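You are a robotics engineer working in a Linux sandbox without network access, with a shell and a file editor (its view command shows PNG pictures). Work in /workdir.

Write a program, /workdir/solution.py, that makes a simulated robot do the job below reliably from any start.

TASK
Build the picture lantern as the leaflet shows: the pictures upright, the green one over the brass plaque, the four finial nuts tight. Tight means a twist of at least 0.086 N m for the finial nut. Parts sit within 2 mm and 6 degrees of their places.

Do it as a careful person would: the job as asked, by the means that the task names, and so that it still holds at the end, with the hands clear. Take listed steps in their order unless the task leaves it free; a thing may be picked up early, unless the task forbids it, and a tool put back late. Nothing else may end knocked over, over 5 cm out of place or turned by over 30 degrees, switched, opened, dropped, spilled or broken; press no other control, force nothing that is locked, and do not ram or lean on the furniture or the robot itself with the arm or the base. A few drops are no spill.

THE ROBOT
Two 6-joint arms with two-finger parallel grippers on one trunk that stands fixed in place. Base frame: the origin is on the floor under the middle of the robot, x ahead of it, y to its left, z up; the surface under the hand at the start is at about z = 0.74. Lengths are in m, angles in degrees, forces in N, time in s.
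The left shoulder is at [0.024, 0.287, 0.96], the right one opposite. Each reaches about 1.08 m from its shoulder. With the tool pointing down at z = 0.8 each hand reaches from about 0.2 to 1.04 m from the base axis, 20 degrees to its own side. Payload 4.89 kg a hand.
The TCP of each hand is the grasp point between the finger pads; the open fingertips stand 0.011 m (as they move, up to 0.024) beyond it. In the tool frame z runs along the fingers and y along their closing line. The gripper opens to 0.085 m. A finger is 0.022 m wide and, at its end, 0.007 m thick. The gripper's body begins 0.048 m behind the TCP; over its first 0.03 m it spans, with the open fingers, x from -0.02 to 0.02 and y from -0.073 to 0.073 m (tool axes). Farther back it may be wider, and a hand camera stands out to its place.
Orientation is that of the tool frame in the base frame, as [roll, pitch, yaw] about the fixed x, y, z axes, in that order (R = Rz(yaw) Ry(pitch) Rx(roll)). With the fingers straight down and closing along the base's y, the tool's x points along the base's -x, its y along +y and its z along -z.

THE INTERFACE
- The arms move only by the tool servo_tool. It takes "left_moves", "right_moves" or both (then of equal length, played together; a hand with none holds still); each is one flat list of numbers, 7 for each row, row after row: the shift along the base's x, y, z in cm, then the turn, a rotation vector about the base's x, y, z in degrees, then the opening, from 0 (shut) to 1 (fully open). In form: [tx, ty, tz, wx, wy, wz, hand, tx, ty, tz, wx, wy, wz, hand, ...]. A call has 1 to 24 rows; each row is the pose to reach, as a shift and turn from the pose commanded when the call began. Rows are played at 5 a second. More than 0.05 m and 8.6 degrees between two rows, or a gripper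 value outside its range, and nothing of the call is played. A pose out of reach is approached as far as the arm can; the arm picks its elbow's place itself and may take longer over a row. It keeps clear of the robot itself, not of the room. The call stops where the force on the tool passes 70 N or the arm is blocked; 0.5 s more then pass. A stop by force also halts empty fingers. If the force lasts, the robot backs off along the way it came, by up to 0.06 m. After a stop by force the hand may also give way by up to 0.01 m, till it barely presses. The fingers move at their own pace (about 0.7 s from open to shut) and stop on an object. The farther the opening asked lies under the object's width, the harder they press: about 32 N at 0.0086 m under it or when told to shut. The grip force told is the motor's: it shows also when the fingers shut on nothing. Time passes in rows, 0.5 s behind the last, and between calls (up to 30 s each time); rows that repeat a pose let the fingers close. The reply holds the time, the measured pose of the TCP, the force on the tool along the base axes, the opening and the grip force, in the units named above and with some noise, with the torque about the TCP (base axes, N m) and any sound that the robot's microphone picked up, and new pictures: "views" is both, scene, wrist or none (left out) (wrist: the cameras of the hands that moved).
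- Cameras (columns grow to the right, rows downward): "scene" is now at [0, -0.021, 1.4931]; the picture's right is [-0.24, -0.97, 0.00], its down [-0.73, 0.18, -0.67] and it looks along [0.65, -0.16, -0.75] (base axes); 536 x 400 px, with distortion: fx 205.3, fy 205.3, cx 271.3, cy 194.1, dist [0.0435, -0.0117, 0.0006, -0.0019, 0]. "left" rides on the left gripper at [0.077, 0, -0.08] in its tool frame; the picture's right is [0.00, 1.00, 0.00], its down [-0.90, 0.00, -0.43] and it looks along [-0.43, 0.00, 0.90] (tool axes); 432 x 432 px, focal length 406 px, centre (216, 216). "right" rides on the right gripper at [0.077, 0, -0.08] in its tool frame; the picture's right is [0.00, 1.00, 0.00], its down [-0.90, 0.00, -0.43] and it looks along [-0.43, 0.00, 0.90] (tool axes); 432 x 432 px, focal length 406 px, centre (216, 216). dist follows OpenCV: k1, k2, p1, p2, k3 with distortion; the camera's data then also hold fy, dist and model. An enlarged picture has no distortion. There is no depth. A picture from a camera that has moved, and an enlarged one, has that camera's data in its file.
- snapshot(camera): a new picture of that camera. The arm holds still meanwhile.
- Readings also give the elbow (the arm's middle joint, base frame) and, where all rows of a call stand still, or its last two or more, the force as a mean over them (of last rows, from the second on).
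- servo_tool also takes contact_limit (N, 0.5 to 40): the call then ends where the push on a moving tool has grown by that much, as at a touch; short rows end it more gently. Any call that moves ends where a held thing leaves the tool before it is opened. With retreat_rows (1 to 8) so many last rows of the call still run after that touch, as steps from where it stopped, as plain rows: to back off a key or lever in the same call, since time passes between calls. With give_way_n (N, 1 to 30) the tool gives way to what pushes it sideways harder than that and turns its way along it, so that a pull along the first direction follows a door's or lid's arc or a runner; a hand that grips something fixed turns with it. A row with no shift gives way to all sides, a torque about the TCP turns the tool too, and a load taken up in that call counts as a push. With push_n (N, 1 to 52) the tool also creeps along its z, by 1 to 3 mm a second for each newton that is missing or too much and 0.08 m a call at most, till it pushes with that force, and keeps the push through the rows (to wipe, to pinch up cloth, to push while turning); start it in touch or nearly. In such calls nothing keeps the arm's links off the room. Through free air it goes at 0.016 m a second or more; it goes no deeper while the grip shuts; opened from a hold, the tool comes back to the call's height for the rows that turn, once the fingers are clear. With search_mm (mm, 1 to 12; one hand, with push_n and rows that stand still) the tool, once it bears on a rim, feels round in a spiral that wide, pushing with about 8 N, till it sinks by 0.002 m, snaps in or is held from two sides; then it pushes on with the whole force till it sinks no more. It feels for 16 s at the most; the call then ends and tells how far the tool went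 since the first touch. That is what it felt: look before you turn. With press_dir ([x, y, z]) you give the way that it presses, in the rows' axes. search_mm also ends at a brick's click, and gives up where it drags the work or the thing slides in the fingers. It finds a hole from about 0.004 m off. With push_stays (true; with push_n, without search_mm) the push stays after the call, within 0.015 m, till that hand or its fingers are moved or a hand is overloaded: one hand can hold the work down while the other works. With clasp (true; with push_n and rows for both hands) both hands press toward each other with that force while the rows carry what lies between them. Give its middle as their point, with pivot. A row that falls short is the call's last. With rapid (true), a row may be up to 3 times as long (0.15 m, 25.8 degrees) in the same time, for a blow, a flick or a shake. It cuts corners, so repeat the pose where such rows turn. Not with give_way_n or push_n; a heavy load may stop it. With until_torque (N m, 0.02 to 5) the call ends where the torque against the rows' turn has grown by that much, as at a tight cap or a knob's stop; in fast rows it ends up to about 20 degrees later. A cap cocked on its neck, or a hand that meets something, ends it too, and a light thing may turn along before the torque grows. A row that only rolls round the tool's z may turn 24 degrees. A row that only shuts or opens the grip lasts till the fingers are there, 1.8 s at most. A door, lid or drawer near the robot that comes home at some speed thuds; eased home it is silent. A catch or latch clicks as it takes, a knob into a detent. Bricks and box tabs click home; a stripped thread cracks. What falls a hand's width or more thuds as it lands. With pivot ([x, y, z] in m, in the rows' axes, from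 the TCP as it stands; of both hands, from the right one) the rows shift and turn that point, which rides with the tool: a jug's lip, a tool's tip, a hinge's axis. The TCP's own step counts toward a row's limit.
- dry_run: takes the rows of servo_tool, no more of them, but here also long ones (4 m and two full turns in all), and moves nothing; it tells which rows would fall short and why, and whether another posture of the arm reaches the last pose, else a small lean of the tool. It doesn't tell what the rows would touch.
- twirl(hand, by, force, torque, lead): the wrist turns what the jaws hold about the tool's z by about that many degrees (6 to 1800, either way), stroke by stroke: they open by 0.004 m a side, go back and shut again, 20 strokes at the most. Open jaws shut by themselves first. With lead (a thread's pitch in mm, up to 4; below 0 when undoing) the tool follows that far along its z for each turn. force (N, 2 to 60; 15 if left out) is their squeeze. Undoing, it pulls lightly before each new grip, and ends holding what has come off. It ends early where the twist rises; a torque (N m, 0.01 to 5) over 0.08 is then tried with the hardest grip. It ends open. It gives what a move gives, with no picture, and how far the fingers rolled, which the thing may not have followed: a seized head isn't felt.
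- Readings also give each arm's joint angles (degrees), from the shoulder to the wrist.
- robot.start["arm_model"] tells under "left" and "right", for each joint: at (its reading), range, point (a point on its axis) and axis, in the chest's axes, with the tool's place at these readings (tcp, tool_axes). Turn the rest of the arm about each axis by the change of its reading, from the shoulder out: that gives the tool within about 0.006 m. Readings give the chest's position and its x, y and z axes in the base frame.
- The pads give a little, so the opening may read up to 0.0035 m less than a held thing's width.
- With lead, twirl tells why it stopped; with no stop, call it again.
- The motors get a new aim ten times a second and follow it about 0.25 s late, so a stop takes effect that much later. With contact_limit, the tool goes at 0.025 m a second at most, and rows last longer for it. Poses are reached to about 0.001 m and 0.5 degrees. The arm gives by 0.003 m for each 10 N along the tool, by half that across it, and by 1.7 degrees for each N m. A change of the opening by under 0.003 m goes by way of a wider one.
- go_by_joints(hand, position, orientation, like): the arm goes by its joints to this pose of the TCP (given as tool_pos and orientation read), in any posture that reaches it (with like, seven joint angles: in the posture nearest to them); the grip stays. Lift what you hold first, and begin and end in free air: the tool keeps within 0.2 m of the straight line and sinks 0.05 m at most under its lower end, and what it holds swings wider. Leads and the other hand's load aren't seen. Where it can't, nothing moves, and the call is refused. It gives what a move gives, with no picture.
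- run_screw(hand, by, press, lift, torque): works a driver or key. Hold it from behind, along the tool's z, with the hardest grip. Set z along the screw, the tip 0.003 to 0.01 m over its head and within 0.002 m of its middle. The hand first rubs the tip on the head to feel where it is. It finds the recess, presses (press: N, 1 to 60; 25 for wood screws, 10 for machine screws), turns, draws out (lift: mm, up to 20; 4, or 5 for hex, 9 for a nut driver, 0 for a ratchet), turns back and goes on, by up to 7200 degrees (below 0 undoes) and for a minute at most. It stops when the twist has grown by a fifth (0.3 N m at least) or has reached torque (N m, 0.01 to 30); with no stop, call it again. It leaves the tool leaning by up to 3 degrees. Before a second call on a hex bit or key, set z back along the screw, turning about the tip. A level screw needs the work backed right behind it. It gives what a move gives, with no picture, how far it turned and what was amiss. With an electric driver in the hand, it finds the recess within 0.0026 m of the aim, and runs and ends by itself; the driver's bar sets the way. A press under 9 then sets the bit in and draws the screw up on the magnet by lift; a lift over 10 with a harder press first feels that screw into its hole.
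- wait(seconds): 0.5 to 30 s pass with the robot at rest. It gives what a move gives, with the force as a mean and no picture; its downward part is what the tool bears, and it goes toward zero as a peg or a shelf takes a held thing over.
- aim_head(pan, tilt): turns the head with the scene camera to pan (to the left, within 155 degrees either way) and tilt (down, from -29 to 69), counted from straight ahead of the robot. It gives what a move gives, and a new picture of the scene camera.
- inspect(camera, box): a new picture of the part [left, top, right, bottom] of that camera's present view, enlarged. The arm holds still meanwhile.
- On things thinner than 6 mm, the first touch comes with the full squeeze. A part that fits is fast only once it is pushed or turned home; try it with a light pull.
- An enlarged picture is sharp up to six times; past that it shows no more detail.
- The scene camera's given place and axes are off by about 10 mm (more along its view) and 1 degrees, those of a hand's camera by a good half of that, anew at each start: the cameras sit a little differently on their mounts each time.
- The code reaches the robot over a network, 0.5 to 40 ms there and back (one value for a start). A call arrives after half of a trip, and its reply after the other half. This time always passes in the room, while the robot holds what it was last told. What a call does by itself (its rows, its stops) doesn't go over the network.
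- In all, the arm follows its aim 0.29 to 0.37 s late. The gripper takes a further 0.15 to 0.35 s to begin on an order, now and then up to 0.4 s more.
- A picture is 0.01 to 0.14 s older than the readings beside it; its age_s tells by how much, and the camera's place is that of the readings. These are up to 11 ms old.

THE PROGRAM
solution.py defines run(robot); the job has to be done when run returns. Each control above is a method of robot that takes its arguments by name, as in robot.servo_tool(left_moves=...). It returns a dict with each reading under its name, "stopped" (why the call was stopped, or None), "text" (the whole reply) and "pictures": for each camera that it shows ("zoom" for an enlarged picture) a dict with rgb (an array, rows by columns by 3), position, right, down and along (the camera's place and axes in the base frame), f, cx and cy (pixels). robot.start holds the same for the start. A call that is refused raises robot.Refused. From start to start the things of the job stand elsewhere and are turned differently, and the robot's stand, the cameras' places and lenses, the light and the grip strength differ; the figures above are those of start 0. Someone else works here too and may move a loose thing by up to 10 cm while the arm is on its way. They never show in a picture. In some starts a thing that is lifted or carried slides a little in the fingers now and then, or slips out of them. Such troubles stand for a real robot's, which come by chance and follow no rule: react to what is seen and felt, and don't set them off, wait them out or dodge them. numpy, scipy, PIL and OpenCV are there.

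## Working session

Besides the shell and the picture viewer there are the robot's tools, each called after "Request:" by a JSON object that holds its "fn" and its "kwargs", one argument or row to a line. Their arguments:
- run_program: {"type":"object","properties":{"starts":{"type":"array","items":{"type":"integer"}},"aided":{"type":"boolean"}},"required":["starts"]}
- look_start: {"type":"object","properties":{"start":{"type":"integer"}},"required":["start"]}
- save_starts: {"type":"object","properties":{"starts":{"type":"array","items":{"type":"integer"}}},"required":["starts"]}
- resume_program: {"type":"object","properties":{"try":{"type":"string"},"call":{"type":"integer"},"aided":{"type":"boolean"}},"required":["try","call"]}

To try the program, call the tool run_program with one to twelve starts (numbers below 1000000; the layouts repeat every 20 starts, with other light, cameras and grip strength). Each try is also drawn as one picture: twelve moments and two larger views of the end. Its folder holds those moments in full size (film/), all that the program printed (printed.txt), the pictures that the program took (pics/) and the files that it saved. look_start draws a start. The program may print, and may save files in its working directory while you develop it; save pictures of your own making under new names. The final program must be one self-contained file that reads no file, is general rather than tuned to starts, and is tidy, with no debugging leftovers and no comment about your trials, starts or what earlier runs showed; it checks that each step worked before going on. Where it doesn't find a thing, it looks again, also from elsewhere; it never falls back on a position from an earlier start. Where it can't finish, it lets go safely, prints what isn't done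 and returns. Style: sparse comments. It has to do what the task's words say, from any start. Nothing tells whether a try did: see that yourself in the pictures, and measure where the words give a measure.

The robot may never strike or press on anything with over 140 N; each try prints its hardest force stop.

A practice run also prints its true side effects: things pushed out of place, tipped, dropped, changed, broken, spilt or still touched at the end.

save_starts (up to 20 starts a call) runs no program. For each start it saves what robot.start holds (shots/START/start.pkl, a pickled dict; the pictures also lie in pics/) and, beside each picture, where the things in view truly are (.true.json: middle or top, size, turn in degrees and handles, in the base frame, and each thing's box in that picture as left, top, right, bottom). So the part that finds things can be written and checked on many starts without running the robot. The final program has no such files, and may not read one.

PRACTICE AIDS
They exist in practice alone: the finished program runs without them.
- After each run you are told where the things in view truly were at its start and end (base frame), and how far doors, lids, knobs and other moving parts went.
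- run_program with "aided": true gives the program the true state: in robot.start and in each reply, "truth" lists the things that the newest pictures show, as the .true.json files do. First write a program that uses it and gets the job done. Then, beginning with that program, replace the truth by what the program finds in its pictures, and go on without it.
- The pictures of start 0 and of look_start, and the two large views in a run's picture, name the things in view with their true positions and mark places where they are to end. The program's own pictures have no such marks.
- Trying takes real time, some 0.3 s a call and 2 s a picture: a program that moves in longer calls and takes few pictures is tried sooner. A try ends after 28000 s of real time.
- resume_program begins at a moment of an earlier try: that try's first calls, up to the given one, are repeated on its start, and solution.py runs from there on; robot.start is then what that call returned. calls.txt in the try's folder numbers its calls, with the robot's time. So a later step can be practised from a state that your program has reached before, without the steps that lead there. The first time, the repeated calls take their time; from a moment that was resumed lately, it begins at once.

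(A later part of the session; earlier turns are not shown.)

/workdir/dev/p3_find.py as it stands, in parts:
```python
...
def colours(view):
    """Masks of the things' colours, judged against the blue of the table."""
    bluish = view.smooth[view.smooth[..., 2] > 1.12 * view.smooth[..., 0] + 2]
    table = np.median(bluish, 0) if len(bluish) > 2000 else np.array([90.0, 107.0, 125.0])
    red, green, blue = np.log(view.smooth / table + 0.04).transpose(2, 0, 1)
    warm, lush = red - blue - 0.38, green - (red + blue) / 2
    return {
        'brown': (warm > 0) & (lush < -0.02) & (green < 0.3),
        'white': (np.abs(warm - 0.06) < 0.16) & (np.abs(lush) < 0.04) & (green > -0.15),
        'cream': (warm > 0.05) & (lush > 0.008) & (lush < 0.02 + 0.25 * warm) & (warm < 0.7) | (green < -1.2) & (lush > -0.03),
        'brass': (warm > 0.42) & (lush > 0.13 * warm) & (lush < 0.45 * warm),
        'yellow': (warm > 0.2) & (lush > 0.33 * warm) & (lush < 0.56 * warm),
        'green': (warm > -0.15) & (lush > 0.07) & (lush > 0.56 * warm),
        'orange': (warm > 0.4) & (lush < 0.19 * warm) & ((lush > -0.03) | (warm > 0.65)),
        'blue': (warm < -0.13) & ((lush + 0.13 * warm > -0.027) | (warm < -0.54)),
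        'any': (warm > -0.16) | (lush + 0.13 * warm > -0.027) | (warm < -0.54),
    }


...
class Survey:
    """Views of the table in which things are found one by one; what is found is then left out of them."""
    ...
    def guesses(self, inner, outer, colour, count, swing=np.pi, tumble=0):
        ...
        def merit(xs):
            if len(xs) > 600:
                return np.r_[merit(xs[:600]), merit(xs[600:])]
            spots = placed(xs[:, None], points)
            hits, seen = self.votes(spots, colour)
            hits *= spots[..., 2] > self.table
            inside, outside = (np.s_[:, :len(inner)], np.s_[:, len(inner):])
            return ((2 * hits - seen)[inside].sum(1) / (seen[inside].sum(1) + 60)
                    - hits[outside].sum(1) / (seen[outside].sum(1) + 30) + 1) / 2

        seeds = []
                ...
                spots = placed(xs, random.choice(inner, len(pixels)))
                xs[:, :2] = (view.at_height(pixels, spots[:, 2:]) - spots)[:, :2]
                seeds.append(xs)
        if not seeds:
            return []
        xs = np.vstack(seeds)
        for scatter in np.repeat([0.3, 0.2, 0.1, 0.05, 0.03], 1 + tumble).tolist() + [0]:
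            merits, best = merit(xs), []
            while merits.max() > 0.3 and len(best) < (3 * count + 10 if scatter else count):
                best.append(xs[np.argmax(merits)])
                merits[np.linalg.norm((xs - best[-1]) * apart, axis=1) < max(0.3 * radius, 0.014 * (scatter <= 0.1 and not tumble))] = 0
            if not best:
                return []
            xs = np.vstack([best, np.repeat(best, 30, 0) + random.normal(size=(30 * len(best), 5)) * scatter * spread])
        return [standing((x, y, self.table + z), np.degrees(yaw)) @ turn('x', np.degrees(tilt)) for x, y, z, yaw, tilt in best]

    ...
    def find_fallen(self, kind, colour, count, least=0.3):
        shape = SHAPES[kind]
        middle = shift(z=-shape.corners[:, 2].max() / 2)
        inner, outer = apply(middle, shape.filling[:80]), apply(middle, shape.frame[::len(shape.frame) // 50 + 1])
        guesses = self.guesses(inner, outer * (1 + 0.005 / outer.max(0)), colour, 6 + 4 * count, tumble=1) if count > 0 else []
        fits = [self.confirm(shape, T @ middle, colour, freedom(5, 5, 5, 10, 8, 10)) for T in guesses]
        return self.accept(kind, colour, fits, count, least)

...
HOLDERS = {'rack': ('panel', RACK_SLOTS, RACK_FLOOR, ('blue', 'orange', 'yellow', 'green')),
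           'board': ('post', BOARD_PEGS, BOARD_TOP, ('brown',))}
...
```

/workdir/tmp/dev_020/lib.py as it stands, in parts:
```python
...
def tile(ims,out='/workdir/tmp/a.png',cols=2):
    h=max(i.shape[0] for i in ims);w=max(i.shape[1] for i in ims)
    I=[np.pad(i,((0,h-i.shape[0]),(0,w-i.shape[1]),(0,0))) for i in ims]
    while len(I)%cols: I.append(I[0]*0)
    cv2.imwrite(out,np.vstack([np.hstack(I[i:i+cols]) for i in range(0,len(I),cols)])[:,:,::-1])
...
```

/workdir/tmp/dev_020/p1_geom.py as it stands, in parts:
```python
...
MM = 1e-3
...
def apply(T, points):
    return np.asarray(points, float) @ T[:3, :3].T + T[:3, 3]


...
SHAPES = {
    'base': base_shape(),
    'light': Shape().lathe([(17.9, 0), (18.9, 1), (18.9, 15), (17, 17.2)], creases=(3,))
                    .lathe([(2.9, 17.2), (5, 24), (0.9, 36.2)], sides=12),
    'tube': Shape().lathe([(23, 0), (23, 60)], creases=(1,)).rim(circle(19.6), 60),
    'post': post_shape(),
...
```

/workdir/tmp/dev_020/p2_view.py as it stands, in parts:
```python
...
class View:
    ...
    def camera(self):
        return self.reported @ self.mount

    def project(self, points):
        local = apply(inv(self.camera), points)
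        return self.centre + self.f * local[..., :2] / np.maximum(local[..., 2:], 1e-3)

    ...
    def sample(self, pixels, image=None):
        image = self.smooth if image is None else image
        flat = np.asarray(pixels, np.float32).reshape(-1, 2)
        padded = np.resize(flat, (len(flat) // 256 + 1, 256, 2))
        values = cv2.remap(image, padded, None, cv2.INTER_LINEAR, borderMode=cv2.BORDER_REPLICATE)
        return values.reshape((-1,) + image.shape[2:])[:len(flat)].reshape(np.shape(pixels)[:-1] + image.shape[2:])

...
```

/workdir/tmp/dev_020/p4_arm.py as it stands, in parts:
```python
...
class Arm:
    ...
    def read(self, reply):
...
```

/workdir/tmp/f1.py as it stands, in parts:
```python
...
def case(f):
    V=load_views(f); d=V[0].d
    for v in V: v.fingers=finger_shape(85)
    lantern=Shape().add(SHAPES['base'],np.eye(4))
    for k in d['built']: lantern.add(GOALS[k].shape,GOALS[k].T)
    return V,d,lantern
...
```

View /workdir/tmp/a.png

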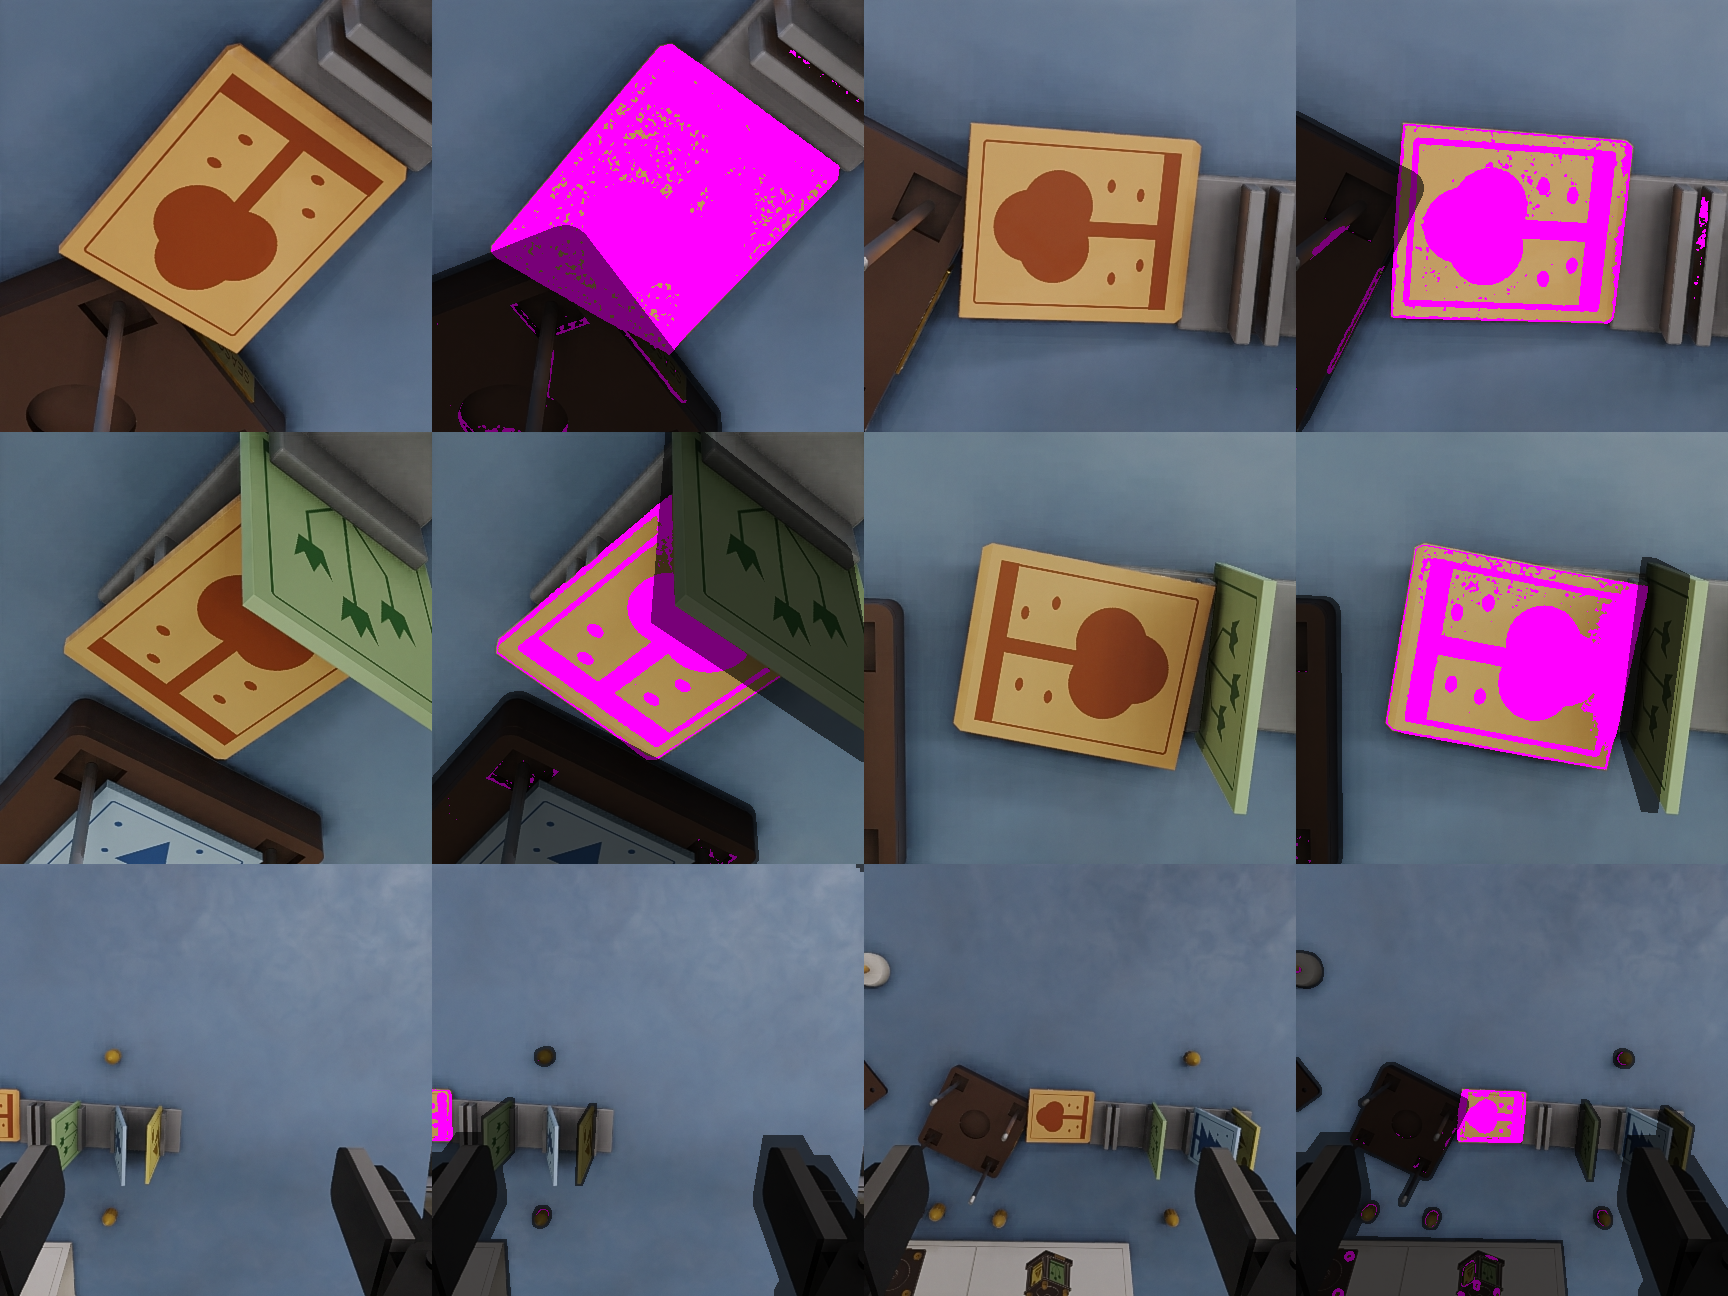

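```bash
cd /workdir && python3 - <<'E'
p='dev/p3_find.py'; s=open(p).read()
def rep(a,b,n=1):
    global s
    assert s.count(a)==n,(a,s.count(a))
    s=s.replace(a,b)
rep("(warm > 0.4) & (lush < 0.19 * warm)","(warm > 0.4) & (lush < 0.28 * warm)")
rep('''            return ((2 * hits - seen)[inside].sum(1) / (seen[inside].sum(1) + 60)
                    - hits[outside].sum(1) / (seen[outside].sum(1) + 30) + 1) / 2
''','''            return hits[inside].sum(1) / (seen[inside].sum(1) + 60) - hits[outside].sum(1) / (seen[outside].sum(1) + 30) / (2 + tumble)
''')
rep("while merits.max() > 0.3 and","while merits.max() > 0.2 and")
open(p,'w').write(s)
E
(python3 tmp/f1.py panel > tmp/o1.txt 2>&1 &) ; python3 tmp/f1.py post nut; sleep 5; cat tmp/o1.txt
```

```text
123_02 brown post tilt 90 tour ['0.74 e0.5 t90'] 4s close ['0.70 e0.4 t90'] 7s
123_03 brown post tilt 90 tour ['0.61 e0.8 t90'] 6s close ['0.65 e0.4 t90'] 8s
123_04 brown post tilt 90 tour ['0.61 e137.3 t90'] 7s close ['0.61 e0.4 t90'] 10s
123_12 brass nut tilt 90 tour ['0.70 e0.9 t97'] 4s close ['0.83 e0.3 t90'] 5s
125_03 brown post tilt 96 tour ['0.69 e1.2 t96'] 3s close ['0.71 e0.8 t96'] 9s
125_04 brown post tilt 96 tour ['0.81 e2.5 t90'] 5s close ['0.55 e0.5 t96'] 8s
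126_02 brown post tilt 96 tour ['0.87 e3.1 t106'] 4s close ['0.64 e0.6 t96'] 7s
126_04 brown post tilt 96 tour ['0.65 e89.9 t85'] 5s close ['0.66 e0.9 t96'] 10s
126_11 brass nut tilt 90 tour ['0.65 e7.7 t176'] 4s close ['0.80 e0.7 t90'] 2s
128_02 brown post tilt 96 tour ['0.78 e1.5 t83'] 3s close ['0.71 e0.6 t84'] 5s
128_03 brown post tilt 96 tour ['0.78 e1.3 t95'] 4s close ['0.77 e1.0 t84'] 5s
128_04 brown post tilt 96 tour ['0.61 e0.5 t96'] 5s close ['0.68 e0.6 t84'] 7s
128_12 brass nut tilt 90 tour ['0.58 e138.3 t135'] 3s close ['0.86 e0.3 t90'] 3s
129_02 brown post tilt 90 tour ['0.33 e100.4 t178'] 3s close ['0.56 e0.5 t90'] 5s
129_03 brown post tilt 90 tour ['0.66 e3.8 t90'] 4s close ['0.45 e6.2 t90'] 6s
129_04 brown post tilt 90 tour ['0.47 e6.8 t94'] 5s close ['0.43 e2.7 t90'] 7s
131_12 brass nut tilt 90 tour ['0.56 e1.5 t132'] 3s close ['0.80 e0.5 t90'] 3s
123_06 blue panel tilt 90 tour [] 0s close [] 2s
123_07 orange panel tilt 90 tour ['0.88 e1.1 t89'] 4s close ['0.72 e1.0 t89'] 4s
123_08 yellow panel tilt 90 tour ['0.89 e1.2 t89'] 4s close ['0.84 e0.9 t91'] 5s
125_07 orange panel tilt 42 tour ['0.81 e3.1 t139'] 3s close ['0.67 e0.8 t43'] 4s
125_08 yellow panel tilt 23 tour ['0.77 e2.2 t23'] 2s close ['0.57 e0.4 t23'] 6s
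126_06 blue panel tilt 42 tour ['0.75 e0.5 t139'] 5s close ['0.46 e5.1 t42'] 3s
127_07 orange panel tilt 17 tour ['0.72 e0.6 t17'] 4s close ['0.68 e1.2 t16'] 5s
127_08 yellow panel tilt 42 tour ['0.85 e1.0 t42'] 4s close ['0.83 e0.9 t42'] 6s
127_09 green panel tilt 34 tour ['0.83 e1.4 t32'] 4s close ['0.75 e0.2 t33'] 5s
128_06 blue panel tilt 18 tour ['0.78 e1.0 t18'] 5s close ['0.79 e0.3 t18'] 5s
128_07 orange panel tilt 78 tour ['0.93 e0.7 t77'] 5s close ['0.89 e0.3 t78'] 5s
129_06 blue panel tilt 90 tour ['0.83 e0.9 t92'] 3s close ['0.71 e0.6 t89'] 5s
129_07 orange panel tilt 75 tour ['0.85 e0.7 t105'] 5s close ['0.78 e0.9 t74'] 4s
```

```bash
cd /workdir && cat > tmp/f3.py <<'E'
import sys
__name__='x'
exec(open('/workdir/tmp/f1.py').read())
ims=[]
def fitof(name):
    V,d,lantern=case('tmp/cases/%s.pkl'%name); kind,colour=d['part']
    W=[v for v in V if v.tag=='close']
    S=Survey(W,d['table'],[(SHAPES[k],T) for k,c,T in d['known'] if k not in HOLDERS]+[(lantern,d['base'])])
    return W,S.find_fallen(kind,colour,1)[0]
for name in ('126_02','128_04'):
    W,t=fitof(name)
    for v in W:
        g=np.stack(np.meshgrid(np.arange(-15,103,0.14),np.arange(-16,16,0.14)),-1)
        side=np.sign(t.T[2,1]); P=np.stack([g[...,1],0*g[...,0]+side*8.95,g[...,0]],-1)*MM
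        im=v.sample(v.project(apply(t.T,P)),v.rgb.astype(np.float32)); ims.append(np.clip(255*(im/255)**0.55,0,255).astype(np.uint8))
tile(ims,cols=2); A=cv2.imread('tmp/a.png'); ims=[]
for name in ('129_06','128_07','123_08','127_09'):
    W,t=fitof(name)
    v=max(W,key=lambda v:abs(v.camera[:3,2]@t.T[:3,1]))
    g=np.stack(np.meshgrid(np.arange(-42,42,0.2),np.arange(90,-7,-0.2)),-1)
    side=-np.sign(v.camera[:3,2]@t.T[:3,1]); P=np.stack([g[...,0],0*g[...,0]+side*1.9,g[...,1]],-1)*MM
    im=v.sample(v.project(apply(t.T,P)),v.rgb.astype(np.float32)).astype(np.uint8)
    for z in range(0,90,10): cv2.line(im,(0,int((90-z)*5)),(20,int((90-z)*5)),(255,255,255))
    ims.append(im)
tile(ims,cols=4); B=cv2.imread('tmp/a.png'); w=min(A.shape[1],B.shape[1]); cv2.imwrite('tmp/a.png',np.vstack([A[:,:w],B[:,:w]]))
E
python3 tmp/f3.py
```

```text
(no output)
```

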